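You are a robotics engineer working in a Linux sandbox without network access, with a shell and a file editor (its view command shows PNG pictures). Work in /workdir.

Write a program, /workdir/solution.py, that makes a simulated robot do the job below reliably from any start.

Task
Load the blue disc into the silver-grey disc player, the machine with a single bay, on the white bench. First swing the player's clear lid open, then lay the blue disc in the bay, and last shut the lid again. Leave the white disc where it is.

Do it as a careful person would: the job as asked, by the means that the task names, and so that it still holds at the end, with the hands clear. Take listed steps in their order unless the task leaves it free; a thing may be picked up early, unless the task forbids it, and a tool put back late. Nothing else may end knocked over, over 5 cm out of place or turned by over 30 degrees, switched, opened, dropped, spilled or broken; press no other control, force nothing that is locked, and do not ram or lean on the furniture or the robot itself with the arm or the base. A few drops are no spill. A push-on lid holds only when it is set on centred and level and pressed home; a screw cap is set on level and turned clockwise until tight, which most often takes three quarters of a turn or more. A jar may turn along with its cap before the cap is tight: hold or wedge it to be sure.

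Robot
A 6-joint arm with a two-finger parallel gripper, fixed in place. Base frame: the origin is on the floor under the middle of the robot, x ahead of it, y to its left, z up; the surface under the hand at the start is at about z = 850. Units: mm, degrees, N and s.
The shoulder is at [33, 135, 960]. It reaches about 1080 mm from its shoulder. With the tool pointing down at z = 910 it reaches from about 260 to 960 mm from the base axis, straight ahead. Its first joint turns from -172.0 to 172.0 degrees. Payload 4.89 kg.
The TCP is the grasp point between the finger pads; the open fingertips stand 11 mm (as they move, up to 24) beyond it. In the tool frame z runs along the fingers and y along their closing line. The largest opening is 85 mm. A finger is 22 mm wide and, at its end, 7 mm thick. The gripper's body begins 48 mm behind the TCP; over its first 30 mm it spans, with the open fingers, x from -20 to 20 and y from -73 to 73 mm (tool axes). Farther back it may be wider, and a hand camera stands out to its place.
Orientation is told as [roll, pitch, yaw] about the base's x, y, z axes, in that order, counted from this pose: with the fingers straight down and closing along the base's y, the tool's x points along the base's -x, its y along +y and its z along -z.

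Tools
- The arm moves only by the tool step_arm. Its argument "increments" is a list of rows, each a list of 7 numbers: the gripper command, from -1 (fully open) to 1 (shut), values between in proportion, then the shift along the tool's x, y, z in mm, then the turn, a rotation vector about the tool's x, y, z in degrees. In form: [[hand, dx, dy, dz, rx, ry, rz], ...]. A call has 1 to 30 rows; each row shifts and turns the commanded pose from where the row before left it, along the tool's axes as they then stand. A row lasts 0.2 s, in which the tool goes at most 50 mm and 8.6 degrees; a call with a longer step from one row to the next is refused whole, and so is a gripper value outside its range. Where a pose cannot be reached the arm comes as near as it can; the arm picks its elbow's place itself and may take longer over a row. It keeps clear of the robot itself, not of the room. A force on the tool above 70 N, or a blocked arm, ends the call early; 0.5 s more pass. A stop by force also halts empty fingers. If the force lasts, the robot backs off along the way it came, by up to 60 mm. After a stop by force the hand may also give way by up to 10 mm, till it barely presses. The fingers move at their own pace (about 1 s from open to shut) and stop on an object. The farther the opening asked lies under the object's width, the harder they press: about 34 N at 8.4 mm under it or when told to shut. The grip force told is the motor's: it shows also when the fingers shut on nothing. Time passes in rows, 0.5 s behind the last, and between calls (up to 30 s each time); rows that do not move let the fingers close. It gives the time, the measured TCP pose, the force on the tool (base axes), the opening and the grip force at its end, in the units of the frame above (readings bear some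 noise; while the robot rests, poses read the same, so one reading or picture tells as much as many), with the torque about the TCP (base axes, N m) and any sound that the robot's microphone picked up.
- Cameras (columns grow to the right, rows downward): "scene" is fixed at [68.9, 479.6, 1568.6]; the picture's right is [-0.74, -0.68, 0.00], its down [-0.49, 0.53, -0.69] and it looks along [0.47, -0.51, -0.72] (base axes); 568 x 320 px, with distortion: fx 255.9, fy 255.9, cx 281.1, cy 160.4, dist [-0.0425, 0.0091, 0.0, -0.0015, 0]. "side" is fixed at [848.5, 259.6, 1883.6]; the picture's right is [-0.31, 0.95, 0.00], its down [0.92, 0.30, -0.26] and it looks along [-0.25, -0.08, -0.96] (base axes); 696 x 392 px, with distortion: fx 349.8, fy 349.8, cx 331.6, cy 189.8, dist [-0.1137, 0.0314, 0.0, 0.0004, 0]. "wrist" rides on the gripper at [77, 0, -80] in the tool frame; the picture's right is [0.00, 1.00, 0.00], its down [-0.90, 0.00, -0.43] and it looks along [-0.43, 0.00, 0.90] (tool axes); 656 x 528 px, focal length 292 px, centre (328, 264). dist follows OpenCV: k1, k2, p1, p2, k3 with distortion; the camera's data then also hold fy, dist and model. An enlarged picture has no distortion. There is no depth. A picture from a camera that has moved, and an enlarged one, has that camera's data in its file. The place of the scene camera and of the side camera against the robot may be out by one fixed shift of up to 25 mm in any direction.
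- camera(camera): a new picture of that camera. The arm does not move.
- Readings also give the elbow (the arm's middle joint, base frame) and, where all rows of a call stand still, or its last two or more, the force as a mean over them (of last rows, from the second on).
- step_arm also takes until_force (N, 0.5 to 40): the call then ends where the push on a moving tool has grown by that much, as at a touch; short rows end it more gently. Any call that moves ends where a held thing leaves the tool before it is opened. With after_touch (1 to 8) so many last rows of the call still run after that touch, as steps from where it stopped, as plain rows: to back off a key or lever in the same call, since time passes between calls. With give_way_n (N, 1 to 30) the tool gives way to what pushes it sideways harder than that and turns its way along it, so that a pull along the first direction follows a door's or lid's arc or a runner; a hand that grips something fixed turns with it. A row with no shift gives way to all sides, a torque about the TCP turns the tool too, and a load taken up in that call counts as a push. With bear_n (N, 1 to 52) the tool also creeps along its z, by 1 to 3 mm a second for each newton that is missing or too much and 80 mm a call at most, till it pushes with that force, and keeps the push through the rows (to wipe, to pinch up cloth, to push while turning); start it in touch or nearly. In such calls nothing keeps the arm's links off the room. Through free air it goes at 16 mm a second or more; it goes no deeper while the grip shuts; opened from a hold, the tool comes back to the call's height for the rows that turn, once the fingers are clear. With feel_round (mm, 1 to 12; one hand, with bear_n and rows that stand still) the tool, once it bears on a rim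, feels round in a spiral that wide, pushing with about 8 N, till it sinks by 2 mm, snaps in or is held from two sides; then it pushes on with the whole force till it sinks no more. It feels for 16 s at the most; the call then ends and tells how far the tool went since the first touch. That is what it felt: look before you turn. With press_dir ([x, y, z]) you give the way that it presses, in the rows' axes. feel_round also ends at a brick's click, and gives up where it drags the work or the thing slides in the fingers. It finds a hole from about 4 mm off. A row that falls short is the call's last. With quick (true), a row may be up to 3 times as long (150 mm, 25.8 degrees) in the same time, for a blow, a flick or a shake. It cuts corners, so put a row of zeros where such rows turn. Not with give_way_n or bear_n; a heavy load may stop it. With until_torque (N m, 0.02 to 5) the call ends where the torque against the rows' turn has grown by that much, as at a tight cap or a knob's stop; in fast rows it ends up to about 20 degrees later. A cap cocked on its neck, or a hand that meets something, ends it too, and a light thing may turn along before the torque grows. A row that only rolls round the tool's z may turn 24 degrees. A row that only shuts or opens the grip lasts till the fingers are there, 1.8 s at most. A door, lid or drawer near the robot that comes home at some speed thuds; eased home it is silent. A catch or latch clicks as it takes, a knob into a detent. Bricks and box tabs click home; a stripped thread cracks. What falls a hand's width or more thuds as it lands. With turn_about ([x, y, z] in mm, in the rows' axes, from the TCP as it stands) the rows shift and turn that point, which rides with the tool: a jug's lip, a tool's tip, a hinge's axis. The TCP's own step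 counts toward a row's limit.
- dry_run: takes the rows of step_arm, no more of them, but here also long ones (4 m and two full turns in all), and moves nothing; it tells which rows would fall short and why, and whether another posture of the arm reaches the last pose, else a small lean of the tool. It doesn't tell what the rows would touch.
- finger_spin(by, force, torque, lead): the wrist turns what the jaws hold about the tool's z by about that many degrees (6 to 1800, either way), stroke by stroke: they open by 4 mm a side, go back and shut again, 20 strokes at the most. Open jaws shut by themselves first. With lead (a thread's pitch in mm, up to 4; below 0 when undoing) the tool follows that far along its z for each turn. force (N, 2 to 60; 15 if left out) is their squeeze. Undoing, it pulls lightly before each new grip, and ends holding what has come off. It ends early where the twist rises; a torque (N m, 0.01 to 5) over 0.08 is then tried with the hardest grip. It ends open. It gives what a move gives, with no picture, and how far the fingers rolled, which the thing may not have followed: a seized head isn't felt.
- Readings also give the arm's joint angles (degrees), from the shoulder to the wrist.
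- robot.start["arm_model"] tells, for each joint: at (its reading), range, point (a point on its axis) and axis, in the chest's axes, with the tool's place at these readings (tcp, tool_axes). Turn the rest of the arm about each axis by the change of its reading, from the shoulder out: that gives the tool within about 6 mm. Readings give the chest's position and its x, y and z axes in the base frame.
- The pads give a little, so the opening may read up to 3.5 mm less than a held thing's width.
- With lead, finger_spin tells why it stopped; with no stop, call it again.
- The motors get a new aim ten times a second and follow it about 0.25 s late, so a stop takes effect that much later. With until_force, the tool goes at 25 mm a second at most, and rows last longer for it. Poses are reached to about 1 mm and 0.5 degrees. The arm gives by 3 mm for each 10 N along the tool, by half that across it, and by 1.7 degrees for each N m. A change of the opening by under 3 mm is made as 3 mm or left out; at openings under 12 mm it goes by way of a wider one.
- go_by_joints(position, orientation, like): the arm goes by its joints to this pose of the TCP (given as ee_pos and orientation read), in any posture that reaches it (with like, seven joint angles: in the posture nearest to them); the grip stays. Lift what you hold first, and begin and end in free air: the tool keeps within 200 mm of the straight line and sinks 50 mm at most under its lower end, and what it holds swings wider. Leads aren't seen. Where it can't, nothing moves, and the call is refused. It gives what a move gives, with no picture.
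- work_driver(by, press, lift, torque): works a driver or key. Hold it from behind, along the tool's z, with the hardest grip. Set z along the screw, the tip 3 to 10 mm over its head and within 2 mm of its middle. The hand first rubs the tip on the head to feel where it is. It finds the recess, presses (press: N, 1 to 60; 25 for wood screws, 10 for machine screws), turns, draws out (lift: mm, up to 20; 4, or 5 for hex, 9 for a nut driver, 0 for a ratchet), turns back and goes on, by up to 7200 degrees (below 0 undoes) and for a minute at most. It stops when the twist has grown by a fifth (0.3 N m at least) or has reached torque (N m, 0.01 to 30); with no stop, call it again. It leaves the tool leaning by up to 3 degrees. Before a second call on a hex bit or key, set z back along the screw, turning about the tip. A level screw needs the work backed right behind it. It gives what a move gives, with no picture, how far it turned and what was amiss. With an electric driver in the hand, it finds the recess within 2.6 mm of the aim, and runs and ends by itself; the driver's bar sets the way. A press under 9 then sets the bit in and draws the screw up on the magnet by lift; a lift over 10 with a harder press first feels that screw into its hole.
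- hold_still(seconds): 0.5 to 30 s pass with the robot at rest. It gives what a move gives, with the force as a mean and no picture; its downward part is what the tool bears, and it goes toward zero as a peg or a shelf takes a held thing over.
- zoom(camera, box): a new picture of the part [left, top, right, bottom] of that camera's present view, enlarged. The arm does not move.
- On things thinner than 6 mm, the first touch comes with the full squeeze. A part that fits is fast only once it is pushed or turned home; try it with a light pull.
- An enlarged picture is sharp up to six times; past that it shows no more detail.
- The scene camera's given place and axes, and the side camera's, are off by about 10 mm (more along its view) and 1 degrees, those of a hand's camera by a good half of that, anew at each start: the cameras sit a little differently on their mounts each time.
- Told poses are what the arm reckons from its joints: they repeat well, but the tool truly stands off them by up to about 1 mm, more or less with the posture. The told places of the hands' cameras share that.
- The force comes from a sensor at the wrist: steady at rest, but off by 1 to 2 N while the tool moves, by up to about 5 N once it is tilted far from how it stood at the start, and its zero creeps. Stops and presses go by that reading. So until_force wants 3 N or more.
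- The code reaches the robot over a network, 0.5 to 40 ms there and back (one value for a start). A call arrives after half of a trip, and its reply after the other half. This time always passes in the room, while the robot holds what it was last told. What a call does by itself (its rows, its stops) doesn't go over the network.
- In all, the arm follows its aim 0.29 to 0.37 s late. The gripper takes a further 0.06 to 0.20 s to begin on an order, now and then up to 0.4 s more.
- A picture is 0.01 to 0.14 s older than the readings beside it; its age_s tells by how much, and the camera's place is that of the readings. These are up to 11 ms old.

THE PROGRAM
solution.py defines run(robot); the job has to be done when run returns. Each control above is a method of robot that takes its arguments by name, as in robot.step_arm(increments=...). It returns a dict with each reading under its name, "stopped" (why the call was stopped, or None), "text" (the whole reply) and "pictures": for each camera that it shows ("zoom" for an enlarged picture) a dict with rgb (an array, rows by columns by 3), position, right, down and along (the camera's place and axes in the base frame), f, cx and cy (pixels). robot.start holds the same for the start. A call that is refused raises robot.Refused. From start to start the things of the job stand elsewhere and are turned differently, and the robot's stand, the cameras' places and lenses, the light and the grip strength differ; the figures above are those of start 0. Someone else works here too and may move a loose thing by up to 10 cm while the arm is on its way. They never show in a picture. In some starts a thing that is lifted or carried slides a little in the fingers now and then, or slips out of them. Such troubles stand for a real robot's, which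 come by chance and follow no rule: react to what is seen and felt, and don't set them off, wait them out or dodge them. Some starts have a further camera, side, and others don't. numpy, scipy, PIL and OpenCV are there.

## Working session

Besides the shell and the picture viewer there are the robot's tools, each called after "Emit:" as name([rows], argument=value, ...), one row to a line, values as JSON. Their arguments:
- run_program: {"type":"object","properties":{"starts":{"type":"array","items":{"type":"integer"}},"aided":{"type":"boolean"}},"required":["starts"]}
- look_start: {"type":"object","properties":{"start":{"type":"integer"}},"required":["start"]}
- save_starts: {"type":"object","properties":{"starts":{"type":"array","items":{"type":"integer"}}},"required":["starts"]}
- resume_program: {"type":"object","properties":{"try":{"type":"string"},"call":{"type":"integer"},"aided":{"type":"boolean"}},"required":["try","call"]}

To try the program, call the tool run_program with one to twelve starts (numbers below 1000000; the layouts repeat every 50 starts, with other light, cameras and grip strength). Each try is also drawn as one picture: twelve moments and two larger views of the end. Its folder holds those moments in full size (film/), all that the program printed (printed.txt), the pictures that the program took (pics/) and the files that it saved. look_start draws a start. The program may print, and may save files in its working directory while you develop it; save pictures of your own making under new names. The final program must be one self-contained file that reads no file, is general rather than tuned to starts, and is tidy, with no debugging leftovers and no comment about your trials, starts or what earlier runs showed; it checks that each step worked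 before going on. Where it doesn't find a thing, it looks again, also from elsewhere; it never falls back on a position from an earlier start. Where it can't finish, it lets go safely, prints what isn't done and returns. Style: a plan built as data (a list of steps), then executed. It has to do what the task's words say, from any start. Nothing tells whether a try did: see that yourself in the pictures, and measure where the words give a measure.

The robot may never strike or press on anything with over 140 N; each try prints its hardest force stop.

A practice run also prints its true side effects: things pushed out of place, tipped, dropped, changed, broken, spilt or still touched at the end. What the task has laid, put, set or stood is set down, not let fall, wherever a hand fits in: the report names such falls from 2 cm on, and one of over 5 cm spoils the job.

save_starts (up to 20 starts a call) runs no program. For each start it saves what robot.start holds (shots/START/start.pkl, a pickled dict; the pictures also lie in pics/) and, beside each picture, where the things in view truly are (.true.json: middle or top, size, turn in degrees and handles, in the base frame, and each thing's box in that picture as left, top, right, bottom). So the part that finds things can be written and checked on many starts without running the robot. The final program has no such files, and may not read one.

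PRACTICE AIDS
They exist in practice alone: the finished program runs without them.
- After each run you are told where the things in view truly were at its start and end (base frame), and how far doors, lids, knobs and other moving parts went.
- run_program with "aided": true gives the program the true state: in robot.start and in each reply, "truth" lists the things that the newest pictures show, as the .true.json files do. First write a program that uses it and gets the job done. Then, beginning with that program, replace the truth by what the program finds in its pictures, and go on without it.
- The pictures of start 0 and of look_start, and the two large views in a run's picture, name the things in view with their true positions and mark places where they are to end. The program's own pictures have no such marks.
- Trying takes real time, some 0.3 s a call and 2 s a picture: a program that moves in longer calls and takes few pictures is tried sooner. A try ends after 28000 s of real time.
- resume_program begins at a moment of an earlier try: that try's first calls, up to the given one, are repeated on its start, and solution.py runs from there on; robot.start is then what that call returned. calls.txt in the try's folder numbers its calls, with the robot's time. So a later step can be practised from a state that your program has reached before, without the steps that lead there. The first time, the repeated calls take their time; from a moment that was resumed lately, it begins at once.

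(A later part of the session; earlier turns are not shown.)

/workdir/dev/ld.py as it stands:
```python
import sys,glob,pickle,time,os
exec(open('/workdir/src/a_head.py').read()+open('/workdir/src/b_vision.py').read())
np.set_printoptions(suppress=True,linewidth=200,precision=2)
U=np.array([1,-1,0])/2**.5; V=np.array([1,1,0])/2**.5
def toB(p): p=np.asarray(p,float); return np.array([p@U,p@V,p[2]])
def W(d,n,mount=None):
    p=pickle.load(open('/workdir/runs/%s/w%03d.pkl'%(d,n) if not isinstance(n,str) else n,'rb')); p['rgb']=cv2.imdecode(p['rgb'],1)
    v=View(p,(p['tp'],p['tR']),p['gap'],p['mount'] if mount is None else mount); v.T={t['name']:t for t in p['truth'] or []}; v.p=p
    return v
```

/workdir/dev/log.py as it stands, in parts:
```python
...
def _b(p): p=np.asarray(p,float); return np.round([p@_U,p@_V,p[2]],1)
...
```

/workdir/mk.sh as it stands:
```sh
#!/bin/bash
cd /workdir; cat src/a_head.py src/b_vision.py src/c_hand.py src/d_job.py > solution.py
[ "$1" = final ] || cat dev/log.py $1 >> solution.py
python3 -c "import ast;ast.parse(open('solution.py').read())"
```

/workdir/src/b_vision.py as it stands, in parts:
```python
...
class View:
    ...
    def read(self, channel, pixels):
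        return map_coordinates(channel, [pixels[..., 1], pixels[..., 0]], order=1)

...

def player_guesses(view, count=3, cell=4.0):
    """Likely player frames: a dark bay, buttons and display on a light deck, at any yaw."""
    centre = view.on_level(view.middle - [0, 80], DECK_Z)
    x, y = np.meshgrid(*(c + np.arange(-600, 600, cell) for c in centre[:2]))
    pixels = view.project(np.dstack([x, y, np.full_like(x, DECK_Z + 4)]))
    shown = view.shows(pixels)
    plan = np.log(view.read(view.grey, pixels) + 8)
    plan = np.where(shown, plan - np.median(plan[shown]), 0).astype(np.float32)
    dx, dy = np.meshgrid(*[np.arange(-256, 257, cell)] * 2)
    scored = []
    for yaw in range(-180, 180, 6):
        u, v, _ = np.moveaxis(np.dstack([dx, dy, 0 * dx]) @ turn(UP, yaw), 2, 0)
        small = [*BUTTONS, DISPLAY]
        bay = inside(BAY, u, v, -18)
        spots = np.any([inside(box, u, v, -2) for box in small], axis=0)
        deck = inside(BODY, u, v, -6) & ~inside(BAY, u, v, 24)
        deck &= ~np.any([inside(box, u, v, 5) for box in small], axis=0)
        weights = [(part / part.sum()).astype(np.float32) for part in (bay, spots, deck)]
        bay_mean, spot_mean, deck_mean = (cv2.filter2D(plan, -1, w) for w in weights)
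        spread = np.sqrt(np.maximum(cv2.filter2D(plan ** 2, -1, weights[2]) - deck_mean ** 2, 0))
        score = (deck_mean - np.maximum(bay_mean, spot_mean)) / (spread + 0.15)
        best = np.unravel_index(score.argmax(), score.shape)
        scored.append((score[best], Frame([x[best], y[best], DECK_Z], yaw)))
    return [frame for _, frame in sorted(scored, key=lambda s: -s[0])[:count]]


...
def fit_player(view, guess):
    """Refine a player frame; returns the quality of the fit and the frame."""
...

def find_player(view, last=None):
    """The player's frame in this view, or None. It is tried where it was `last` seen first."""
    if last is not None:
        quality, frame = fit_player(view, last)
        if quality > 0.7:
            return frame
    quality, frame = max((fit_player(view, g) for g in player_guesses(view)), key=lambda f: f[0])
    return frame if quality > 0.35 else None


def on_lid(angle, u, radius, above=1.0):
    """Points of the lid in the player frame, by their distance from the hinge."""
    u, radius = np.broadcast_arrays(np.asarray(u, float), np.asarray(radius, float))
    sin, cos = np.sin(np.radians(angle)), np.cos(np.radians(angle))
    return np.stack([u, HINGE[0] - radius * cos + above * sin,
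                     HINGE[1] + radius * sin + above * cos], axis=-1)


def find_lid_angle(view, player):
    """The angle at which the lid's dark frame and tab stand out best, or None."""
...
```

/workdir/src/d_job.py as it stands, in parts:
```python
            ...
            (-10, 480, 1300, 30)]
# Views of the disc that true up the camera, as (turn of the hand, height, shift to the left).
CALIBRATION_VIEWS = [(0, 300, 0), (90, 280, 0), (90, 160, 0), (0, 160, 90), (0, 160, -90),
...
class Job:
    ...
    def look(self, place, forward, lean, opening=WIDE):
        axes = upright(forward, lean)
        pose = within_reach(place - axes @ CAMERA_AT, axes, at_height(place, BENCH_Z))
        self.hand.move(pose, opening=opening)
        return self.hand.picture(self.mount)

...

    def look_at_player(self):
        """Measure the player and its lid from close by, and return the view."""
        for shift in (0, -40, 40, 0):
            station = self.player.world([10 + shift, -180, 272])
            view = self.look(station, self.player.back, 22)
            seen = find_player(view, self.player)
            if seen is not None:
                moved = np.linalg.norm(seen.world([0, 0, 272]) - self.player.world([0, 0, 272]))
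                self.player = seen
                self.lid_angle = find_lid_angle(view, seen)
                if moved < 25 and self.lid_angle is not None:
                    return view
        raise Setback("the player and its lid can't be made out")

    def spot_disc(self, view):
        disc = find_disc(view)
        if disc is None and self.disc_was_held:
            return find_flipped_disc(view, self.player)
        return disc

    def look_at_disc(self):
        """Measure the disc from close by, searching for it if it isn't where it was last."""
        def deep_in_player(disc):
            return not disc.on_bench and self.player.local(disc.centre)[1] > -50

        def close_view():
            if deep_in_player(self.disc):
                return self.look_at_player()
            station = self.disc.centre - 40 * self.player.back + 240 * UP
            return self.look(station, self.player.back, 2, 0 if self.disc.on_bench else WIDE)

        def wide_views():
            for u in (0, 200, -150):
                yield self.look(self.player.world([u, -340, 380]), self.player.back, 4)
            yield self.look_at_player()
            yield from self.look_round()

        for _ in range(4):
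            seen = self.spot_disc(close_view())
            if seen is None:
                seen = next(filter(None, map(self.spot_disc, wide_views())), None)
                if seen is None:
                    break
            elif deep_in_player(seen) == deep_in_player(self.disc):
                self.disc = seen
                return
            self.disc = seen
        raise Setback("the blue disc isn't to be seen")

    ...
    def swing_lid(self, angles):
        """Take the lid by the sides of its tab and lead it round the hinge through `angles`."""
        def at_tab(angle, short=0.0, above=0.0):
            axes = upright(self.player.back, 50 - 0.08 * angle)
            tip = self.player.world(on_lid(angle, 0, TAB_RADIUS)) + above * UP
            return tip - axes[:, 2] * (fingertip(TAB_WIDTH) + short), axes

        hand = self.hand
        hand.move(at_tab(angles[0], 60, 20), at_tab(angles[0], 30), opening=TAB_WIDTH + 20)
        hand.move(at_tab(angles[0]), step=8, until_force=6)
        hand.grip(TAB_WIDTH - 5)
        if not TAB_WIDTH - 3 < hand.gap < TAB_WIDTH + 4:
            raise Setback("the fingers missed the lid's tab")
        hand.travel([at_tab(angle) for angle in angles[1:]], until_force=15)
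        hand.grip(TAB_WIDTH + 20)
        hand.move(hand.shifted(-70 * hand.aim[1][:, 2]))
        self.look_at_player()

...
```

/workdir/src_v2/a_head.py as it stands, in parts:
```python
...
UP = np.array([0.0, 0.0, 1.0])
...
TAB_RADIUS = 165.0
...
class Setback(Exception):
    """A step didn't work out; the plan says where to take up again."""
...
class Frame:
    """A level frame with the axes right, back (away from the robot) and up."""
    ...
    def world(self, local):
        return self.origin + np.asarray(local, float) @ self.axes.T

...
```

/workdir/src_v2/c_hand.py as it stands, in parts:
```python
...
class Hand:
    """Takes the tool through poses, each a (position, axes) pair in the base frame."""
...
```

```bash
cd /workdir && cat > dev/pq.py <<'P'
import os
os.environ['OMP_NUM_THREADS']=os.environ['OPENBLAS_NUM_THREADS']='1'
exec(open('/workdir/dev/ld.py').read())
cv2.setNumThreads(1)
import re
from multiprocessing import Pool
def one(a):
    d,n=a; v=W(d,n); T=v.T.get('player bay')
    if not T: return None
    F=Frame(T['top'],T.get('turn',-45) if isinstance(T.get('turn',-45),(int,float)) else -45)
    q,f=fit_player(v,F)
    rank=None
    if n==9 or n%5==0:
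        for i,g in enumerate(player_guesses(v,8)):
            q2,f2=fit_player(v,g)
            if np.linalg.norm(f2.origin-f.origin)<1: rank=i; break
        else: rank=99
    return d,n,q,np.linalg.norm(f.origin-F.origin),rank
jobs=[]
for l in sorted(glob.glob('/workdir/runs/0[123][0-9]_*/log.txt')):
    d=l.split('/')[-2]
    if d[:3] not in('017','018','026','027','029','030','031'): continue
    jobs+=[(d,int(m)) for m in sorted(set(re.findall(r'w(\d+) lid',open(l).read())))]
with Pool(2) as P: R=[r for r in P.map(one,jobs,4) if r]
q=np.array([r[2] for r in R]); print(len(R),np.percentile(q,[0,1,5,25,50]))
print([ (r[0],r[1],round(r[2],2)) for r in R if r[2]<0.86])
import collections; print(collections.Counter(r[4] for r in R)); print(max(r[3] for r in R))
P
time python3 dev/pq.py
```

```text
481 [0.8  0.86 0.9  0.96 0.98]
[('017_start38', 22, np.float64(0.85)), ('027_start68', 28, np.float64(0.83)), ('027_start68', 29, np.float64(0.85)), ('027_start68', 32, np.float64(0.84)), ('027_start68', 34, np.float64(0.8))]
Counter({None: 365, 2: 49, 0: 33, 3: 16, 1: 11, 4: 7})
2.172313227167845
real	1m57.481s
user	3m46.761s
sys	0m0.541s
```

```bash
cd /workdir && python3 - <<'P'
def sub(p,pairs):
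    s=open(p).read()
    for a,b in pairs:
        assert s.count(a)==1,(p,a,s.count(a))
        s=s.replace(a,b)
    open(p,'w').write(s)
s=open('src/b_vision.py').read()
old=s[s.index("def find_player(view, last=None):"):s.index("def on_lid(")]
sub('src/b_vision.py',[(old,'''def find_player(view, last=None):
    """The player's frame in this view, or None. It is tried where it was `last` seen first."""
    fits = [fit_player(view, last)] if last else []
    if not fits or fits[0][0] < 0.88:
        fits += [fit_player(view, guess) for guess in player_guesses(view)]
    quality, frame = max(fits, key=lambda fit: fit[0])
    return frame if quality > 0.35 else None


'''),("def player_guesses(view, count=3, cell=4.0):","def player_guesses(view, count=8, cell=4.0):")])
s=open('src/d_job.py').read()
old=s[s.index("    def look_at_player(self):"):s.index("    def spot_disc(")]
sub('src/d_job.py',[(old,'''    def look_at_player(self, aside=0):
        """Measure the player and its lid from close by, and return the view."""
        for shift in (aside, *SIDESTEPS[1:]):
            station = self.player.world([10 + shift, -180, 272])
            view = self.look(station, self.player.back, 22)
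            seen = find_player(view, self.player)
            if seen is not None:
                moved = np.linalg.norm(seen.world([0, 0, 272]) - self.player.world([0, 0, 272]))
                self.player = seen
                self.lid_angle = find_lid_angle(view, seen)
                if moved < 25 and self.lid_angle is not None:
                    return view
        raise Setback("the player and its lid can't be made out")

'''),
('''        def close_view():
            if deep_in_player(self.disc):
                return self.look_at_player()
            station = self.disc.centre - 40 * self.player.back + 240 * UP
''','''        def close_view(aside):
            if deep_in_player(self.disc):
                return self.look_at_player(aside)
            station = self.disc.centre + self.player.axes @ [aside, -40, 240]
'''),
('''        for _ in range(4):
            seen = self.spot_disc(close_view())
''','''        for aside in (0, *SIDESTEPS):
            seen = self.spot_disc(close_view(aside))
'''),
('''# Views of the disc that true up''','''# Shifts of the camera between close looks at one thing, which move any glare on it.
SIDESTEPS = (0, -50, 50, 0)
# Views of the disc that true up'''),
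])
P
cat > dev/sw.py <<'P'

# ================= dev: how the lid swings end
_tr=Hand.travel
def _travel(self,poses,step=45,swing=8,**o):
    r=_tr(self,poses,step,swing,**o)
    if o.get('until_force')==15: print('SWING',len(poses),(r or '')[:60],np.round(_b(self.reply['ft_force'])),self.gap,self.reply.get('heard'))
    return r
Hand.travel=_travel
P
./mk.sh dev/sw.py; sed -n '/def look_at_disc/,/def confirm_disc/p' src/d_job.py
```

```text
    def look_at_disc(self):
        """Measure the disc from close by, searching for it if it isn't where it was last."""
        def deep_in_player(disc):
            return not disc.on_bench and self.player.local(disc.centre)[1] > -50

        def close_view(aside):
            if deep_in_player(self.disc):
                return self.look_at_player(aside)
            station = self.disc.centre + self.player.axes @ [aside, -40, 240]
            return self.look(station, self.player.back, 2, 0 if self.disc.on_bench else WIDE)

        def wide_views():
            for u in (0, 200, -150):
                yield self.look(self.player.world([u, -340, 380]), self.player.back, 4)
            yield self.look_at_player()
            yield from self.look_round()

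        for aside in (0, *SIDESTEPS):
            seen = self.spot_disc(close_view(aside))
            if seen is None:
                seen = next(filter(None, map(self.spot_disc, wide_views())), None)
                if seen is None:
                    break
            elif deep_in_player(seen) == deep_in_player(self.disc):
                self.disc = seen
                return
            self.disc = seen
        raise Setback("the blue disc isn't to be seen")

    def confirm_disc(self):
```

Emit:
run_program(starts=[84,86,88,110,111,112], aided=true)

```text
start 84: the program ran to its end; ended at 157 s after 107 calls; force stops 0; side effects: none; picture: runs/032_start84/film.png
truly, at the start (base frame, mm): player lid middle [870.0, 234.0, 936.0], turned to -0.0 degrees (shut 0.0, open 100.0); master disc middle [810.0, -100.0, 851.0], turned -22.0 degrees; player bay top [873.0, 237.0, 910.0], turned -45.0 degrees
truly, at the end (base frame, mm): player lid middle [870.0, 234.0, 936.0], turned to -0.0 degrees (shut 0.0, open 100.0); master disc middle [874.0, 236.0, 919.0], turned 3.0 degrees; player bay top [873.0, 237.0, 910.0], turned -45.0 degrees; player skip button middle [787.0, 151.0, 913.0], slid to -0.0 (shut 0.0, open 3.0); player stop button middle [822.0, 115.0, 913.0], slid to -0.0 (shut 0.0, open 3.0); player play button middle [752.0, 186.0, 913.0], slid to -0.0 (shut 0.0, open 3.0); disc player middle [887.0, 180.0, 891.0], turned -45.0 degrees; player power switch middle [978.0, 139.0, 916.0], slid to 0.0 (shut 0.0, open 14.0); player mains cord middle [1016.0, 285.0, 876.0]; copier start button middle [590.0, 336.0, 928.0], slid to -0.0 (shut 0.0, open 3.0); disc copy lid middle [669.0, 438.0, 951.0], turned to -0.0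 degrees (shut 0.0, open 100.0); player mains plug middle [1104.0, 290.0, 905.0], turned -45.0 degrees
truly, parts that move: player lid turns from 0 (shut) to 100 (open) degrees: -0 at the start, -0 to 94.8 on the way, -0 at the end; player stop button slides from 0 (shut) to 3 (open) mm: -0 at the start, -0 to -0 on the way, -0 at the end; player skip button slides from 0 (shut) to 3 (open) mm: -0 at the start, -0 to -0 on the way, -0 at the end; player play button slides from 0 (shut) to 3 (open) mm: -0 at the start, -0 to -0 on the way, -0 at the end; player power switch slides from 0 (shut) to 14 (open) mm: 0 at the start, 0 to 0 on the way, 0 at the end; store bench second drawer slides from 0 (shut) to 360 (open) mm: 0 at the start, 0 to 0 on the way, 0 at the end; store bench third drawer slides from 0 (shut) to 360 (open) mm: 0 at the start, 0 to 0 on the way, 0 at the end; copier start button slides from 0 (shut) to 3 (open) mm: -0 at the start, -0 to -0 on the way, -0 at the end
SWING 24  [ 3. -1.  5.] 43.9 None
SWING 24  [ -4. -12.  -0.] 43.9 None
The blue disc is in the player and the lid is shut.

start 86: the program ran to its end; ended at 172 s after 116 calls; force stops 0; side effects: none; picture: runs/032_start86/film.png
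truly, at the start (base frame, mm): player lid middle [835.0, 199.0, 936.0], turned to -0.0 degrees (shut 0.0, open 100.0); master disc middle [519.0, 54.0, 851.0], turned 100.0 degrees; player bay top [838.0, 202.0, 910.0], turned -45.0 degrees; copier start button middle [555.0, 301.0, 928.0], slid to -0.0 (shut 0.0, open 3.0); copier power switch middle [392.0, 459.0, 931.0], slid to 0.0 (shut 0.0, open 14.0); blank disc middle [399.0, 188.0, 851.0], turned -45.0 degrees; disc copy lid middle [633.0, 403.0, 951.0], turned to -0.0 degrees (shut 0.0, open 100.0); disc copier middle [541.0, 442.0, 898.0], turned -45.0 degrees; disc master lid middle [502.0, 535.0, 951.0], turned to -0.0 degrees (shut 0.0, open 100.0); player play button middle [716.0, 151.0, 913.0], slid to -0.0 (shut 0.0, open 3.0)
truly, at the end (base frame, mm): player lid middle [835.0, 199.0, 936.0], turned to -0.0 degrees (shut 0.0, open 100.0); master disc middle [839.0, 202.0, 919.0], turned 124.0 degrees; player bay top [838.0, 202.0, 910.0], turned -45.0 degrees; player skip button middle [752.0, 116.0, 913.0], slid to -0.0 (shut 0.0, open 3.0); player stop button middle [787.0, 80.0, 913.0], slid to -0.0 (shut 0.0, open 3.0); player play button middle [716.0, 151.0, 913.0], slid to -0.0 (shut 0.0, open 3.0); disc player middle [852.0, 145.0, 891.0], turned -45.0 degrees; player power switch middle [943.0, 104.0, 916.0], slid to 0.0 (shut 0.0, open 14.0); player mains cord middle [981.0, 250.0, 876.0]; copier start button middle [555.0, 301.0, 928.0], slid to -0.0 (shut 0.0, open 3.0); disc copy lid middle [633.0, 403.0, 951.0], turned to -0.0 degrees (shut 0.0, open 100.0); player mains plug middle [1068.0, 255.0, 905.0], turned -45.0 degrees
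truly, parts that move: player lid turns from 0 (shut) to 100 (open) degrees: -0 at the start, -0 to 95 on the way, -0 at the end; copier start button slides from 0 (shut) to 3 (open) mm: -0 at the start, -0 to -0 on the way, -0 at the end; copier power switch slides from 0 (shut) to 14 (open) mm: 0 at the start, 0 to 0 on the way, 0 at the end; disc copy lid turns from 0 (shut) to 100 (open) degrees: -0 at the start, -0 to -0 on the way, -0 at the end; disc master lid turns from 0 (shut) to 100 (open) degrees: -0 at the start, -0 to -0 on the way, -0 at the end; player play button slides from 0 (shut) to 3 (open) mm: -0 at the start, -0 to -0 on the way, -0 at the end; player skip button slides from 0 (shut) to 3 (open) mm: -0 at the start, -0 to -0 on the way, -0 at the end; player stop button slides from 0 (shut) to 3 (open) mm: -0 at the start, -0 to -0 on the way, -0 at the end
SWING 24  [ 0. -1.  3.] 44.0 None
SWING 24 stopped in row 23: the force on the tool changed by as much  [ 2. -1. -1.] 44.0 None
SWING 3  [ 1. -3. -0.] 44.0 click
The blue disc is in the player and the lid is shut.

start 88: the program ran to its end; ended at 151 s after 98 calls; force stops 0; side effects: none; picture: runs/032_start88/film.png
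truly, at the start (base frame, mm): player lid middle [870.0, 234.0, 936.0], turned to -0.0 degrees (shut 0.0, open 100.0); master disc middle [649.0, 24.0, 851.0], turned 72.0 degrees; player bay top [873.0, 237.0, 910.0], turned -45.0 degrees; blank disc middle [435.0, 223.0, 851.0], turned -45.0 degrees
truly, at the end (base frame, mm): player lid middle [870.0, 234.0, 936.0], turned to -0.0 degrees (shut 0.0, open 100.0); master disc middle [874.0, 237.0, 919.0], turned 97.0 degrees; player bay top [873.0, 237.0, 910.0], turned -45.0 degrees; player skip button middle [787.0, 151.0, 913.0], slid to -0.0 (shut 0.0, open 3.0); player stop button middle [822.0, 116.0, 913.0], slid to -0.0 (shut 0.0, open 3.0); player play button middle [752.0, 186.0, 913.0], slid to -0.0 (shut 0.0, open 3.0); disc player middle [887.0, 181.0, 891.0], turned -45.0 degrees; player power switch middle [978.0, 140.0, 916.0], slid to 0.0 (shut 0.0, open 14.0); player mains cord middle [1016.0, 286.0, 876.0]; copier start button middle [590.0, 336.0, 928.0], slid to -0.0 (shut 0.0, open 3.0); disc copy lid middle [669.0, 438.0, 951.0], turned to -0.0 degrees (shut 0.0, open 100.0); player mains plug middle [1103.0, 291.0, 905.0], turned -45.0 degrees
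truly, parts that move: player lid turns from 0 (shut) to 100 (open) degrees: -0 at the start, -0 to 95.5 on the way, -0 at the end; player skip button slides from 0 (shut) to 3 (open) mm: -0 at the start, -0 to -0 on the way, -0 at the end; player play button slides from 0 (shut) to 3 (open) mm: -0 at the start, -0 to -0 on the way, -0 at the end; player stop button slides from 0 (shut) to 3 (open) mm: -0 at the start, -0 to -0 on the way, -0 at the end; copier start button slides from 0 (shut) to 3 (open) mm: -0 at the start, -0 to -0 on the way, -0 at the end; store bench second drawer slides from 0 (shut) to 360 (open) mm: 0 at the start, 0 to 0 on the way, 0 at the end; player power switch slides from 0 (shut) to 14 (open) mm: 0 at the start, 0 to 0 on the way, 0 at the end; disc copy lid turns from 0 (shut) to 100 (open) degrees: -0 at the start, -0 to -0 on the way, -0 at the end
SWING 24  [ 3. -1.  6.] 44.1 None
SWING 25  [ 3. -9.  1.] 44.1 click
The blue disc is in the player and the lid is shut.

start 110: the program ran to its end; ended at 159 s after 105 calls; force stops 0; side effects: none; picture: runs/032_start110/film.png
truly, at the start (base frame, mm): player lid middle [764.0, 269.0, 936.0], turned to -0.0 degrees (shut 0.0, open 100.0); master disc middle [644.0, -39.0, 851.0], turned 53.0 degrees; player bay top [767.0, 273.0, 910.0], turned -45.0 degrees; copier start button middle [484.0, 371.0, 928.0], slid to -0.0 (shut 0.0, open 3.0); copier power switch middle [322.0, 530.0, 931.0], slid to 0.0 (shut 0.0, open 14.0); blank disc middle [329.0, 258.0, 851.0], turned -45.0 degrees; disc copy lid middle [562.0, 474.0, 951.0], turned to -0.0 degrees (shut 0.0, open 100.0); disc master lid middle [431.0, 605.0, 951.0], turned to -0.0 degrees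 (shut 0.0, open 100.0); disc copier middle [470.0, 513.0, 898.0], turned -45.0 degrees
truly, at the end (base frame, mm): player lid middle [764.0, 270.0, 936.0], turned to -0.0 degrees (shut 0.0, open 100.0); master disc middle [767.0, 272.0, 919.0], turned 79.0 degrees; player bay top [767.0, 273.0, 910.0], turned -45.0 degrees; player skip button middle [681.0, 186.0, 913.0], slid to -0.0 (shut 0.0, open 3.0); player stop button middle [716.0, 151.0, 913.0], slid to -0.0 (shut 0.0, open 3.0); player play button middle [646.0, 222.0, 913.0], slid to -0.0 (shut 0.0, open 3.0); disc player middle [781.0, 216.0, 891.0], turned -45.0 degrees; player power switch middle [872.0, 175.0, 916.0], slid to 0.0 (shut 0.0, open 14.0); player mains cord middle [910.0, 321.0, 876.0]; copier start button middle [484.0, 371.0, 928.0], slid to -0.0 (shut 0.0, open 3.0); disc copy lid middle [562.0, 474.0, 951.0], turned to -0.0 degrees (shut 0.0, open 100.0); player mains plug middle [997.0, 326.0, 905.0], turned -45.0 degrees
truly, parts that move: player lid turns from 0 (shut) to 100 (open) degrees: -0 at the start, -0 to 95.1 on the way, -0 at the end; copier start button slides from 0 (shut) to 3 (open) mm: -0 at the start, -0 to -0 on the way, -0 at the end; copier power switch slides from 0 (shut) to 14 (open) mm: 0 at the start, 0 to 0 on the way, 0 at the end; disc copy lid turns from 0 (shut) to 100 (open) degrees: -0 at the start, -0 to -0 on the way, -0 at the end; disc master lid turns from 0 (shut) to 100 (open) degrees: -0 at the start, -0 to -0 on the way, -0 at the end; player stop button slides from 0 (shut) to 3 (open) mm: -0 at the start, -0 to -0 on the way, -0 at the end; player skip button slides from 0 (shut) to 3 (open) mm: -0 at the start, -0 to -0 on the way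, -0 at the end; player play button slides from 0 (shut) to 3 (open) mm: -0 at the start, -0 to -0 on the way, -0 at the end
SWING 24  [ 2. -2.  7.] 43.9 None
w19 disc [-2.7  3.  10.9] tilt 10.7 err [-0.6  1.6 -0.1]
SWING 24  [ -2. -13.   2.] 43.9 None
The blue disc is in the player and the lid is shut.

start 111: the program ran to its end; ended at 149 s after 98 calls; force stops 0; side effects: none; picture: runs/032_start111/film.png
truly, at the start (base frame, mm): player lid middle [799.0, 234.0, 936.0], turned to -0.0 degrees (shut 0.0, open 100.0); master disc middle [588.0, -5.0, 851.0], turned 135.0 degrees; player bay top [802.0, 237.0, 910.0], turned -45.0 degrees
truly, at the end (base frame, mm): player lid middle [800.0, 234.0, 936.0], turned to -0.0 degrees (shut 0.0, open 100.0); master disc middle [803.0, 236.0, 919.0], turned 158.0 degrees; player bay top [803.0, 237.0, 910.0], turned -45.0 degrees; player skip button middle [716.0, 151.0, 913.0], slid to -0.0 (shut 0.0, open 3.0); player stop button middle [752.0, 116.0, 913.0], slid to -0.0 (shut 0.0, open 3.0); player play button middle [681.0, 186.0, 913.0], slid to -0.0 (shut 0.0, open 3.0); disc player middle [817.0, 181.0, 891.0], turned -45.0 degrees; player power switch middle [907.0, 140.0, 916.0], slid to -0.0 (shut 0.0, open 14.0); player mains cord middle [946.0, 286.0, 876.0]; copier start button middle [520.0, 336.0, 928.0], slid to -0.0 (shut 0.0, open 3.0); disc copy lid middle [598.0, 438.0, 951.0], turned to -0.0 degrees (shut 0.0, open 100.0); player mains plug middle [1033.0, 291.0, 905.0], turned -45.0 degrees
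truly, parts that move: player lid turns from 0 (shut) to 100 (open) degrees: -0 at the start, -0 to 95.9 on the way, -0 at the end; player skip button slides from 0 (shut) to 3 (open) mm: -0 at the start, -0 to -0 on the way, -0 at the end; player stop button slides from 0 (shut) to 3 (open) mm: -0 at the start, -0 to -0 on the way, -0 at the end; player play button slides from 0 (shut) to 3 (open) mm: -0 at the start, -0 to -0 on the way, -0 at the end; copier start button slides from 0 (shut) to 3 (open) mm: -0 at the start, -0 to -0 on the way, -0 at the end; player power switch slides from 0 (shut) to 14 (open) mm: 0 at the start, 0 to 0 on the way, -0 at the end; store bench second drawer slides from 0 (shut) to 360 (open) mm: 0 at the start, 0 to 0 on the way, 0 at the end; disc copy lid turns from 0 (shut) to 100 (open) degrees: -0 at the start, -0 to -0 on the way, -0 at the end
SWING 24  [1. 1. 6.] 44.1 None
SWING 24  [-10. -10.   3.] 44.1 None
The blue disc is in the player and the lid is shut.

start 112: the program ran to its end; ended at 171 s after 110 calls; force stops 0; side effects: none; picture: runs/032_start112/film.png
truly, at the start (base frame, mm): player lid middle [799.0, 163.0, 936.0], turned to -0.0 degrees (shut 0.0, open 100.0); master disc middle [459.0, -23.0, 851.0], turned -79.0 degrees; player bay top [803.0, 166.0, 910.0], turned -45.0 degrees
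truly, at the end (base frame, mm): player lid middle [800.0, 163.0, 936.0], turned to -0.0 degrees (shut 0.0, open 100.0); master disc middle [803.0, 166.0, 919.0], turned -53.0 degrees; player bay top [803.0, 167.0, 910.0], turned -45.0 degrees; player skip button middle [716.0, 80.0, 913.0], slid to -0.0 (shut 0.0, open 3.0); player stop button middle [752.0, 45.0, 913.0], slid to -0.0 (shut 0.0, open 3.0); player play button middle [681.0, 116.0, 913.0], slid to -0.0 (shut 0.0, open 3.0); disc player middle [817.0, 110.0, 891.0], turned -45.0 degrees; player power switch middle [907.0, 69.0, 916.0], slid to 0.0 (shut 0.0, open 14.0); player mains cord middle [946.0, 215.0, 876.0]; copier start button middle [520.0, 265.0, 928.0], slid to -0.0 (shut 0.0, open 3.0); disc copy lid middle [598.0, 368.0, 951.0], turned to -0.0 degrees (shut 0.0, open 100.0); player mains plug middle [1033.0, 220.0, 905.0], turned -45.0 degrees
truly, parts that move: player lid turns from 0 (shut) to 100 (open) degrees: -0 at the start, -0 to 95.8 on the way, -0 at the end; copier start button slides from 0 (shut) to 3 (open) mm: -0 at the start, -0 to -0 on the way, -0 at the end; player play button slides from 0 (shut) to 3 (open) mm: -0 at the start, -0 to -0 on the way, -0 at the end; player skip button slides from 0 (shut) to 3 (open) mm: -0 at the start, -0 to -0 on the way, -0 at the end; player stop button slides from 0 (shut) to 3 (open) mm: -0 at the start, -0 to -0 on the way, -0 at the end; store bench second drawer slides from 0 (shut) to 360 (open) mm: 0 at the start, 0 to 0 on the way, 0 at the end; disc copy lid turns from 0 (shut) to 100 (open) degrees: -0 at the start, -0 to -0 on the way, -0 at the end; disc master lid turns from 0 (shut) to 100 (open) degrees: -0 at the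 start, -0 to -0 on the way, -0 at the end
SWING 24  [ 2. -3.  6.] 44.1 None
SWING 24 stopped in row 20: the force on the tool changed by as much  [-0. -4. -2.] 44.1 None
SWING 6  [-0. -4.  4.] 44.1 click
The blue disc is in the player and the lid is shut.
```

```bash
cd /workdir && python3 - <<'P'
def sub(p,pairs):
    s=open(p).read()
    for a,b in pairs:
        assert s.count(a)==1,(p,a,s.count(a))
        s=s.replace(a,b)
    open(p,'w').write(s)
sub('src/d_job.py',[
('''        """Take the lid by the sides of its tab and lead it round the hinge through `angles`."""
''','''        """Take the lid by the sides of its tab and lead it round the hinge through `angles`.

        The arc widens a little on the way, so that the hand doesn't bear on the hinge.
        """
'''),
('''            tip = self.player.world(on_lid(angle, 0, TAB_RADIUS)) + above * UP
''','''            radius = TAB_RADIUS + abs(angle - angles[0]) / 60
            tip = self.player.world(on_lid(angle, 0, radius)) + above * UP
'''),
])
P
./mk.sh dev/sw.py
```

```text
(no output)
```

Emit:
run_program(starts=[84,86,110,111,112,113,114,115], aided=true)

```text
start 84: the program ran to its end; ended at 158 s after 107 calls; force stops 0; side effects: none; picture: runs/033_start84/film.png
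truly, at the start (base frame, mm): player lid middle [870.0, 234.0, 936.0], turned to -0.0 degrees (shut 0.0, open 100.0); master disc middle [810.0, -100.0, 851.0], turned -22.0 degrees; player bay top [873.0, 237.0, 910.0], turned -45.0 degrees
truly, at the end (base frame, mm): player lid middle [870.0, 234.0, 936.0], turned to -0.0 degrees (shut 0.0, open 100.0); master disc middle [873.0, 237.0, 919.0], turned 3.0 degrees; player bay top [873.0, 237.0, 910.0], turned -45.0 degrees; player skip button middle [787.0, 151.0, 913.0], slid to -0.0 (shut 0.0, open 3.0); player stop button middle [822.0, 115.0, 913.0], slid to -0.0 (shut 0.0, open 3.0); player play button middle [752.0, 186.0, 913.0], slid to -0.0 (shut 0.0, open 3.0); disc player middle [887.0, 180.0, 891.0], turned -45.0 degrees; player power switch middle [978.0, 139.0, 916.0], slid to 0.0 (shut 0.0, open 14.0); player mains cord middle [1016.0, 285.0, 876.0]; copier start button middle [590.0, 336.0, 928.0], slid to -0.0 (shut 0.0, open 3.0); disc copy lid middle [669.0, 438.0, 951.0], turned to -0.0 degrees (shut 0.0, open 100.0); player mains plug middle [1104.0, 290.0, 905.0], turned -45.0 degrees
truly, parts that move: player lid turns from 0 (shut) to 100 (open) degrees: -0 at the start, -0 to 94.6 on the way, -0 at the end; player stop button slides from 0 (shut) to 3 (open) mm: -0 at the start, -0 to -0 on the way, -0 at the end; player skip button slides from 0 (shut) to 3 (open) mm: -0 at the start, -0 to -0 on the way, -0 at the end; player play button slides from 0 (shut) to 3 (open) mm: -0 at the start, -0 to -0 on the way, -0 at the end; player power switch slides from 0 (shut) to 14 (open) mm: 0 at the start, 0 to 0 on the way, 0 at the end; store bench second drawer slides from 0 (shut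) to 360 (open) mm: 0 at the start, 0 to 0 on the way, 0 at the end; store bench third drawer slides from 0 (shut) to 360 (open) mm: 0 at the start, 0 to 0 on the way, 0 at the end; copier start button slides from 0 (shut) to 3 (open) mm: -0 at the start, -0 to -0 on the way, -0 at the end
SWING 24  [ 3. -1.  4.] 43.9 None
SWING 24  [-1. -5. -1.] 43.9 click
The blue disc is in the player and the lid is shut.

start 86: the program ran to its end; ended at 160 s after 107 calls; force stops 0; side effects: none; picture: runs/033_start86/film.png
truly, at the start (base frame, mm): player lid middle [835.0, 199.0, 936.0], turned to -0.0 degrees (shut 0.0, open 100.0); master disc middle [519.0, 54.0, 851.0], turned 100.0 degrees; player bay top [838.0, 202.0, 910.0], turned -45.0 degrees; copier start button middle [555.0, 301.0, 928.0], slid to -0.0 (shut 0.0, open 3.0); copier power switch middle [392.0, 459.0, 931.0], slid to 0.0 (shut 0.0, open 14.0); blank disc middle [399.0, 188.0, 851.0], turned -45.0 degrees; disc copy lid middle [633.0, 403.0, 951.0], turned to -0.0 degrees (shut 0.0, open 100.0); disc copier middle [541.0, 442.0, 898.0], turned -45.0 degrees; disc master lid middle [502.0, 535.0, 951.0], turned to -0.0 degrees (shut 0.0, open 100.0); player play button middle [716.0, 151.0, 913.0], slid to -0.0 (shut 0.0, open 3.0)
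truly, at the end (base frame, mm): player lid middle [835.0, 199.0, 936.0], turned to -0.0 degrees (shut 0.0, open 100.0); master disc middle [838.0, 202.0, 919.0], turned 124.0 degrees; player bay top [838.0, 202.0, 910.0], turned -45.0 degrees; player skip button middle [752.0, 116.0, 913.0], slid to -0.0 (shut 0.0, open 3.0); player stop button middle [787.0, 80.0, 913.0], slid to -0.0 (shut 0.0, open 3.0); player play button middle [716.0, 151.0, 913.0], slid to -0.0 (shut 0.0, open 3.0); disc player middle [852.0, 145.0, 891.0], turned -45.0 degrees; player power switch middle [943.0, 104.0, 916.0], slid to 0.0 (shut 0.0, open 14.0); player mains cord middle [981.0, 250.0, 876.0]; copier start button middle [555.0, 301.0, 928.0], slid to -0.0 (shut 0.0, open 3.0); disc copy lid middle [633.0, 403.0, 951.0], turned to -0.0 degrees (shut 0.0, open 100.0); player mains plug middle [1068.0, 255.0, 905.0], turned -45.0 degrees
truly, parts that move: player lid turns from 0 (shut) to 100 (open) degrees: -0 at the start, -0 to 95.3 on the way, -0 at the end; copier start button slides from 0 (shut) to 3 (open) mm: -0 at the start, -0 to -0 on the way, -0 at the end; copier power switch slides from 0 (shut) to 14 (open) mm: 0 at the start, 0 to 0 on the way, 0 at the end; disc copy lid turns from 0 (shut) to 100 (open) degrees: -0 at the start, -0 to -0 on the way, -0 at the end; disc master lid turns from 0 (shut) to 100 (open) degrees: -0 at the start, -0 to -0 on the way, -0 at the end; player play button slides from 0 (shut) to 3 (open) mm: -0 at the start, -0 to -0 on the way, -0 at the end; player skip button slides from 0 (shut) to 3 (open) mm: -0 at the start, -0 to -0 on the way, -0 at the end; player stop button slides from 0 (shut) to 3 (open) mm: -0 at the start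, -0 to -0 on the way, -0 at the end
SWING 24  [-0. -2.  2.] 44.0 None
SWING 24 stopped in row 24: the force on the tool changed by as much  [ 0.  0. -1.] 44.0 None
The blue disc is in the player and the lid is shut.

start 110: the program ran to its end; ended at 151 s after 98 calls; force stops 0; side effects: none; picture: runs/033_start110/film.png
truly, at the start (base frame, mm): player lid middle [764.0, 269.0, 936.0], turned to -0.0 degrees (shut 0.0, open 100.0); master disc middle [644.0, -39.0, 851.0], turned 53.0 degrees; player bay top [767.0, 273.0, 910.0], turned -45.0 degrees; copier start button middle [484.0, 371.0, 928.0], slid to -0.0 (shut 0.0, open 3.0); copier power switch middle [322.0, 530.0, 931.0], slid to 0.0 (shut 0.0, open 14.0); blank disc middle [329.0, 258.0, 851.0], turned -45.0 degrees; disc copy lid middle [562.0, 474.0, 951.0], turned to -0.0 degrees (shut 0.0, open 100.0); disc master lid middle [431.0, 605.0, 951.0], turned to -0.0 degrees (shut 0.0, open 100.0); disc copier middle [470.0, 513.0, 898.0], turned -45.0 degrees
truly, at the end (base frame, mm): player lid middle [764.0, 270.0, 936.0], turned to -0.0 degrees (shut 0.0, open 100.0); master disc middle [767.0, 273.0, 919.0], turned 79.0 degrees; player bay top [767.0, 273.0, 910.0], turned -45.0 degrees; player skip button middle [681.0, 186.0, 913.0], slid to -0.0 (shut 0.0, open 3.0); player stop button middle [716.0, 151.0, 913.0], slid to -0.0 (shut 0.0, open 3.0); player play button middle [646.0, 222.0, 913.0], slid to -0.0 (shut 0.0, open 3.0); disc player middle [781.0, 216.0, 891.0], turned -45.0 degrees; player power switch middle [872.0, 175.0, 916.0], slid to 0.0 (shut 0.0, open 14.0); player mains cord middle [910.0, 321.0, 876.0]; copier start button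 middle [484.0, 371.0, 928.0], slid to -0.0 (shut 0.0, open 3.0); disc copy lid middle [562.0, 474.0, 951.0], turned to -0.0 degrees (shut 0.0, open 100.0); player mains plug middle [997.0, 326.0, 905.0], turned -45.0 degrees
truly, parts that move: player lid turns from 0 (shut) to 100 (open) degrees: -0 at the start, -0 to 95 on the way, -0 at the end; copier start button slides from 0 (shut) to 3 (open) mm: -0 at the start, -0 to -0 on the way, -0 at the end; copier power switch slides from 0 (shut) to 14 (open) mm: 0 at the start, 0 to 0 on the way, 0 at the end; disc copy lid turns from 0 (shut) to 100 (open) degrees: -0 at the start, -0 to -0 on the way, -0 at the end; disc master lid turns from 0 (shut) to 100 (open) degrees: -0 at the start, -0 to -0 on the way, -0 at the end; player stop button slides from 0 (shut) to 3 (open) mm: -0 at the start, -0 to -0 on the way, -0 at the end; player skip button slides from 0 (shut) to 3 (open) mm: -0 at the start, -0 to -0 on the way, -0 at the end; player play button slides from 0 (shut) to 3 (open) mm: -0 at the start, -0 to -0 on the way, -0 at the end
SWING 24  [ 3. -2.  6.] 43.9 None
SWING 24  [  2. -13.   3.] 43.9 None
The blue disc is in the player and the lid is shut.

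start 111: the program ran to its end; ended at 160 s after 105 calls; force stops 0; side effects: none; picture: runs/033_start111/film.png
truly, at the start (base frame, mm): player lid middle [799.0, 234.0, 936.0], turned to -0.0 degrees (shut 0.0, open 100.0); master disc middle [588.0, -5.0, 851.0], turned 135.0 degrees; player bay top [802.0, 237.0, 910.0], turned -45.0 degrees
truly, at the end (base frame, mm): player lid middle [799.0, 234.0, 936.0], turned to -0.0 degrees (shut 0.0, open 100.0); master disc middle [802.0, 238.0, 919.0], turned 154.0 degrees; player bay top [802.0, 237.0, 910.0], turned -45.0 degrees; player skip button middle [716.0, 151.0, 913.0], slid to -0.0 (shut 0.0, open 3.0); player stop button middle [752.0, 116.0, 913.0], slid to -0.0 (shut 0.0, open 3.0); player play button middle [681.0, 186.0, 913.0], slid to -0.0 (shut 0.0, open 3.0); disc player middle [817.0, 181.0, 891.0], turned -45.0 degrees; player power switch middle [907.0, 140.0, 916.0], slid to 0.0 (shut 0.0, open 14.0); player mains cord middle [946.0, 286.0, 876.0]; copier start button middle [520.0, 336.0, 928.0], slid to -0.0 (shut 0.0, open 3.0); disc copy lid middle [598.0, 438.0, 951.0], turned to -0.0 degrees (shut 0.0, open 100.0); player mains plug middle [1033.0, 291.0, 905.0], turned -45.0 degrees
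truly, parts that move: player lid turns from 0 (shut) to 100 (open) degrees: -0 at the start, -0 to 95.2 on the way, -0 at the end; player skip button slides from 0 (shut) to 3 (open) mm: -0 at the start, -0 to -0 on the way, -0 at the end; player stop button slides from 0 (shut) to 3 (open) mm: -0 at the start, -0 to -0 on the way, -0 at the end; player play button slides from 0 (shut) to 3 (open) mm: -0 at the start, -0 to -0 on the way, -0 at the end; copier start button slides from 0 (shut) to 3 (open) mm: -0 at the start, -0 to -0 on the way, -0 at the end; player power switch slides from 0 (shut) to 14 (open) mm: 0 at the start, 0 to 0 on the way, 0 at the end; store bench second drawer slides from 0 (shut) to 360 (open) mm: 0 at the start, 0 to 0 on the way, 0 at the end; disc copy lid turns from 0 (shut) to 100 (open) degrees: -0 at the start, -0 to -0 on the way, -0 at the end
SWING 24  [1. 1. 4.] 44.1 None
w19 disc [-2.4  6.9 10.3] tilt 10.7 err [ 0.6  1.1 -0.7]
SWING 24  [-0. -3.  2.] 44.1 None
The blue disc is in the player and the lid is shut.

start 112: the program ran to its end; ended at 158 s after 101 calls; force stops 0; side effects: none; picture: runs/033_start112/film.png
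truly, at the start (base frame, mm): player lid middle [799.0, 163.0, 936.0], turned to -0.0 degrees (shut 0.0, open 100.0); master disc middle [459.0, -23.0, 851.0], turned -79.0 degrees; player bay top [803.0, 166.0, 910.0], turned -45.0 degrees
truly, at the end (base frame, mm): player lid middle [799.0, 164.0, 936.0], turned to -0.0 degrees (shut 0.0, open 100.0); master disc middle [803.0, 167.0, 919.0], turned -53.0 degrees; player bay top [802.0, 167.0, 910.0], turned -45.0 degrees; player skip button middle [716.0, 80.0, 913.0], slid to -0.0 (shut 0.0, open 3.0); player stop button middle [752.0, 45.0, 913.0], slid to -0.0 (shut 0.0, open 3.0); player play button middle [681.0, 116.0, 913.0], slid to -0.0 (shut 0.0, open 3.0); disc player middle [817.0, 110.0, 891.0], turned -45.0 degrees; player power switch middle [907.0, 69.0, 916.0], slid to 0.0 (shut 0.0, open 14.0); player mains cord middle [946.0, 215.0, 876.0]; copier start button middle [520.0, 265.0, 928.0], slid to -0.0 (shut 0.0, open 3.0); disc copy lid middle [598.0, 368.0, 951.0], turned to -0.0 degrees (shut 0.0, open 100.0); player mains plug middle [1033.0, 220.0, 905.0], turned -45.0 degrees
truly, parts that move: player lid turns from 0 (shut) to 100 (open) degrees: -0 at the start, -0 to 95.9 on the way, -0 at the end; copier start button slides from 0 (shut) to 3 (open) mm: -0 at the start, -0 to -0 on the way, -0 at the end; player play button slides from 0 (shut) to 3 (open) mm: -0 at the start, -0 to -0 on the way, -0 at the end; player skip button slides from 0 (shut) to 3 (open) mm: -0 at the start, -0 to -0 on the way, -0 at the end; player stop button slides from 0 (shut) to 3 (open) mm: -0 at the start, -0 to -0 on the way, -0 at the end; store bench second drawer slides from 0 (shut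) to 360 (open) mm: 0 at the start, 0 to 0 on the way, 0 at the end; disc copy lid turns from 0 (shut) to 100 (open) degrees: -0 at the start, -0 to -0 on the way, -0 at the end; disc master lid turns from 0 (shut) to 100 (open) degrees: -0 at the start, -0 to -0 on the way, -0 at the end
SWING 24  [ 1. -2.  4.] 44.1 None
SWING 25  [ 3. -9.  0.] 44.1 None
The blue disc is in the player and the lid is shut.

start 113: the program ran to its end; ended at 163 s after 107 calls; force stops 0; side effects: none; picture: runs/033_start113/film.png
truly, at the start (base frame, mm): player lid middle [835.0, 270.0, 936.0], turned to -0.0 degrees (shut 0.0, open 100.0); master disc middle [585.0, 129.0, 851.0], turned -144.0 degrees; player bay top [838.0, 273.0, 910.0], turned -45.0 degrees
truly, at the end (base frame, mm): player lid middle [835.0, 269.0, 936.0], turned to -0.0 degrees (shut 0.0, open 100.0); master disc middle [839.0, 272.0, 919.0], turned -119.0 degrees; player bay top [838.0, 273.0, 910.0], turned -45.0 degrees; player skip button middle [752.0, 186.0, 913.0], slid to -0.0 (shut 0.0, open 3.0); player stop button middle [787.0, 151.0, 913.0], slid to -0.0 (shut 0.0, open 3.0); player play button middle [716.0, 222.0, 913.0], slid to -0.0 (shut 0.0, open 3.0); disc player middle [852.0, 216.0, 891.0], turned -45.0 degrees; player power switch middle [943.0, 175.0, 916.0], slid to 0.0 (shut 0.0, open 14.0); player mains cord middle [981.0, 321.0, 876.0]; copier start button middle [555.0, 371.0, 928.0], slid to -0.0 (shut 0.0, open 3.0); disc copy lid middle [633.0, 474.0, 951.0], turned to -0.0 degrees (shut 0.0, open 100.0); player mains plug middle [1068.0, 326.0, 905.0], turned -45.0 degrees
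truly, parts that move: player lid turns from 0 (shut) to 100 (open) degrees: -0 at the start, -0 to 96.1 on the way, -0 at the end; player play button slides from 0 (shut) to 3 (open) mm: -0 at the start, -0 to -0 on the way, -0 at the end; player skip button slides from 0 (shut) to 3 (open) mm: -0 at the start, -0 to -0 on the way, -0 at the end; player stop button slides from 0 (shut) to 3 (open) mm: -0 at the start, -0 to -0 on the way, -0 at the end; copier start button slides from 0 (shut) to 3 (open) mm: -0 at the start, -0 to -0 on the way, -0 at the end; disc copy lid turns from 0 (shut) to 100 (open) degrees: -0 at the start, -0 to -0 on the way, -0 at the end; store bench second drawer slides from 0 (shut) to 360 (open) mm: 0 at the start, 0 to 0 on the way, 0 at the end; player power switch slides from 0 (shut) to 14 (open) mm: 0 at the start, 0 to 0 on the way, 0 at the end
SWING 24  [-2. -1.  1.] 44.0 None
SWING 25  [ -7. -10.   0.] 44.0 None
The blue disc is in the player and the lid is shut.

start 114: the program ran to its end; ended at 152 s after 98 calls; force stops 0; side effects: none; picture: runs/033_start114/film.png
truly, at the start (base frame, mm): player lid middle [800.0, 305.0, 936.0], turned to -0.0 degrees (shut 0.0, open 100.0); master disc middle [649.0, -42.0, 851.0], turned 104.0 degrees; player bay top [803.0, 308.0, 910.0], turned -45.0 degrees
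truly, at the end (base frame, mm): player lid middle [800.0, 305.0, 936.0], turned to -0.0 degrees (shut 0.0, open 100.0); master disc middle [803.0, 308.0, 919.0], turned 128.0 degrees; player bay top [803.0, 308.0, 910.0], turned -45.0 degrees; player skip button middle [716.0, 221.0, 913.0], slid to -0.0 (shut 0.0, open 3.0); player stop button middle [752.0, 186.0, 913.0], slid to -0.0 (shut 0.0, open 3.0); player play button middle [681.0, 257.0, 913.0], slid to -0.0 (shut 0.0, open 3.0); disc player middle [817.0, 251.0, 891.0], turned -45.0 degrees; player power switch middle [907.0, 210.0, 916.0], slid to 0.0 (shut 0.0, open 14.0); player mains cord middle [946.0, 356.0, 876.0]; copier start button middle [520.0, 407.0, 928.0], slid to -0.0 (shut 0.0, open 3.0); disc copy lid middle [598.0, 509.0, 951.0], turned to -0.0 degrees (shut 0.0, open 100.0); player mains plug middle [1033.0, 361.0, 905.0], turned -45.0 degrees
truly, parts that move: player lid turns from 0 (shut) to 100 (open) degrees: -0 at the start, -0 to 95.3 on the way, -0 at the end; player stop button slides from 0 (shut) to 3 (open) mm: -0 at the start, -0 to -0 on the way, -0 at the end; player skip button slides from 0 (shut) to 3 (open) mm: -0 at the start, -0 to -0 on the way, -0 at the end; player play button slides from 0 (shut) to 3 (open) mm: -0 at the start, -0 to -0 on the way, -0 at the end; store bench second drawer slides from 0 (shut) to 360 (open) mm: 0 at the start, 0 to 0 on the way, 0 at the end; copier start button slides from 0 (shut) to 3 (open) mm: -0 at the start, -0 to -0 on the way, -0 at the end; disc copy lid turns from 0 (shut) to 100 (open) degrees: -0 at the start, -0 to -0 on the way, -0 at the end; player power switch slides from 0 (shut) to 14 (open) mm: 0 at the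 start, 0 to 0 on the way, 0 at the end
SWING 24  [2. 0. 3.] 43.9 None
SWING 24  [-4. -5. -1.] 43.9 click
The blue disc is in the player and the lid is shut.

start 115: the program ran to its end; ended at 149 s after 98 calls; force stops 0; side effects: none; picture: runs/033_start115/film.png
truly, at the start (base frame, mm): player lid middle [835.0, 270.0, 936.0], turned to -0.0 degrees (shut 0.0, open 100.0); master disc middle [676.0, 20.0, 851.0], turned -102.0 degrees; player bay top [838.0, 273.0, 910.0], turned -45.0 degrees; copier start button middle [555.0, 371.0, 928.0], slid to -0.0 (shut 0.0, open 3.0); player play button middle [716.0, 222.0, 913.0], slid to -0.0 (shut 0.0, open 3.0); blank disc middle [399.0, 258.0, 851.0], turned -45.0 degrees; player skip button middle [752.0, 186.0, 913.0], slid to -0.0 (shut 0.0, open 3.0); disc copy lid middle [633.0, 474.0, 951.0], turned to -0.0 degrees (shut 0.0, open 100.0); player stop button middle [787.0, 151.0, 913.0], slid to -0.0 (shut 0.0, open 3.0)
truly, at the end (base frame, mm): player lid middle [835.0, 270.0, 936.0], turned to -0.0 degrees (shut 0.0, open 100.0); master disc middle [838.0, 273.0, 919.0], turned -77.0 degrees; player bay top [838.0, 273.0, 910.0], turned -45.0 degrees; player skip button middle [752.0, 186.0, 913.0], slid to -0.0 (shut 0.0, open 3.0); player stop button middle [787.0, 151.0, 913.0], slid to -0.0 (shut 0.0, open 3.0); player play button middle [716.0, 222.0, 913.0], slid to -0.0 (shut 0.0, open 3.0); disc player middle [852.0, 216.0, 891.0], turned -45.0 degrees; player power switch middle [943.0, 175.0, 916.0], slid to 0.0 (shut 0.0, open 14.0); player mains cord middle [981.0, 321.0, 876.0]; copier start button middle [555.0, 371.0, 928.0], slid to -0.0 (shut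 0.0, open 3.0); disc copy lid middle [633.0, 474.0, 951.0], turned to -0.0 degrees (shut 0.0, open 100.0); player mains plug middle [1068.0, 326.0, 905.0], turned -45.0 degrees
truly, parts that move: player lid turns from 0 (shut) to 100 (open) degrees: -0 at the start, -0 to 96.5 on the way, -0 at the end; copier start button slides from 0 (shut) to 3 (open) mm: -0 at the start, -0 to -0 on the way, -0 at the end; player play button slides from 0 (shut) to 3 (open) mm: -0 at the start, -0 to -0 on the way, -0 at the end; player skip button slides from 0 (shut) to 3 (open) mm: -0 at the start, -0 to -0 on the way, -0 at the end; disc copy lid turns from 0 (shut) to 100 (open) degrees: -0 at the start, -0 to -0 on the way, -0 at the end; player stop button slides from 0 (shut) to 3 (open) mm: -0 at the start, -0 to -0 on the way, -0 at the end; store bench second drawer slides from 0 (shut) to 360 (open) mm: 0 at the start, 0 to 0 on the way, 0 at the end; player power switch slides from 0 (shut) to 14 (open) mm: 0 at the start, 0 to 0 on the way, 0 at the end
SWING 24  [ 4. -0.  2.] 44.0 None
SWING 25  [ 1. -7.  0.] 44.0 click
The blue disc is in the player and the lid is shut.
```

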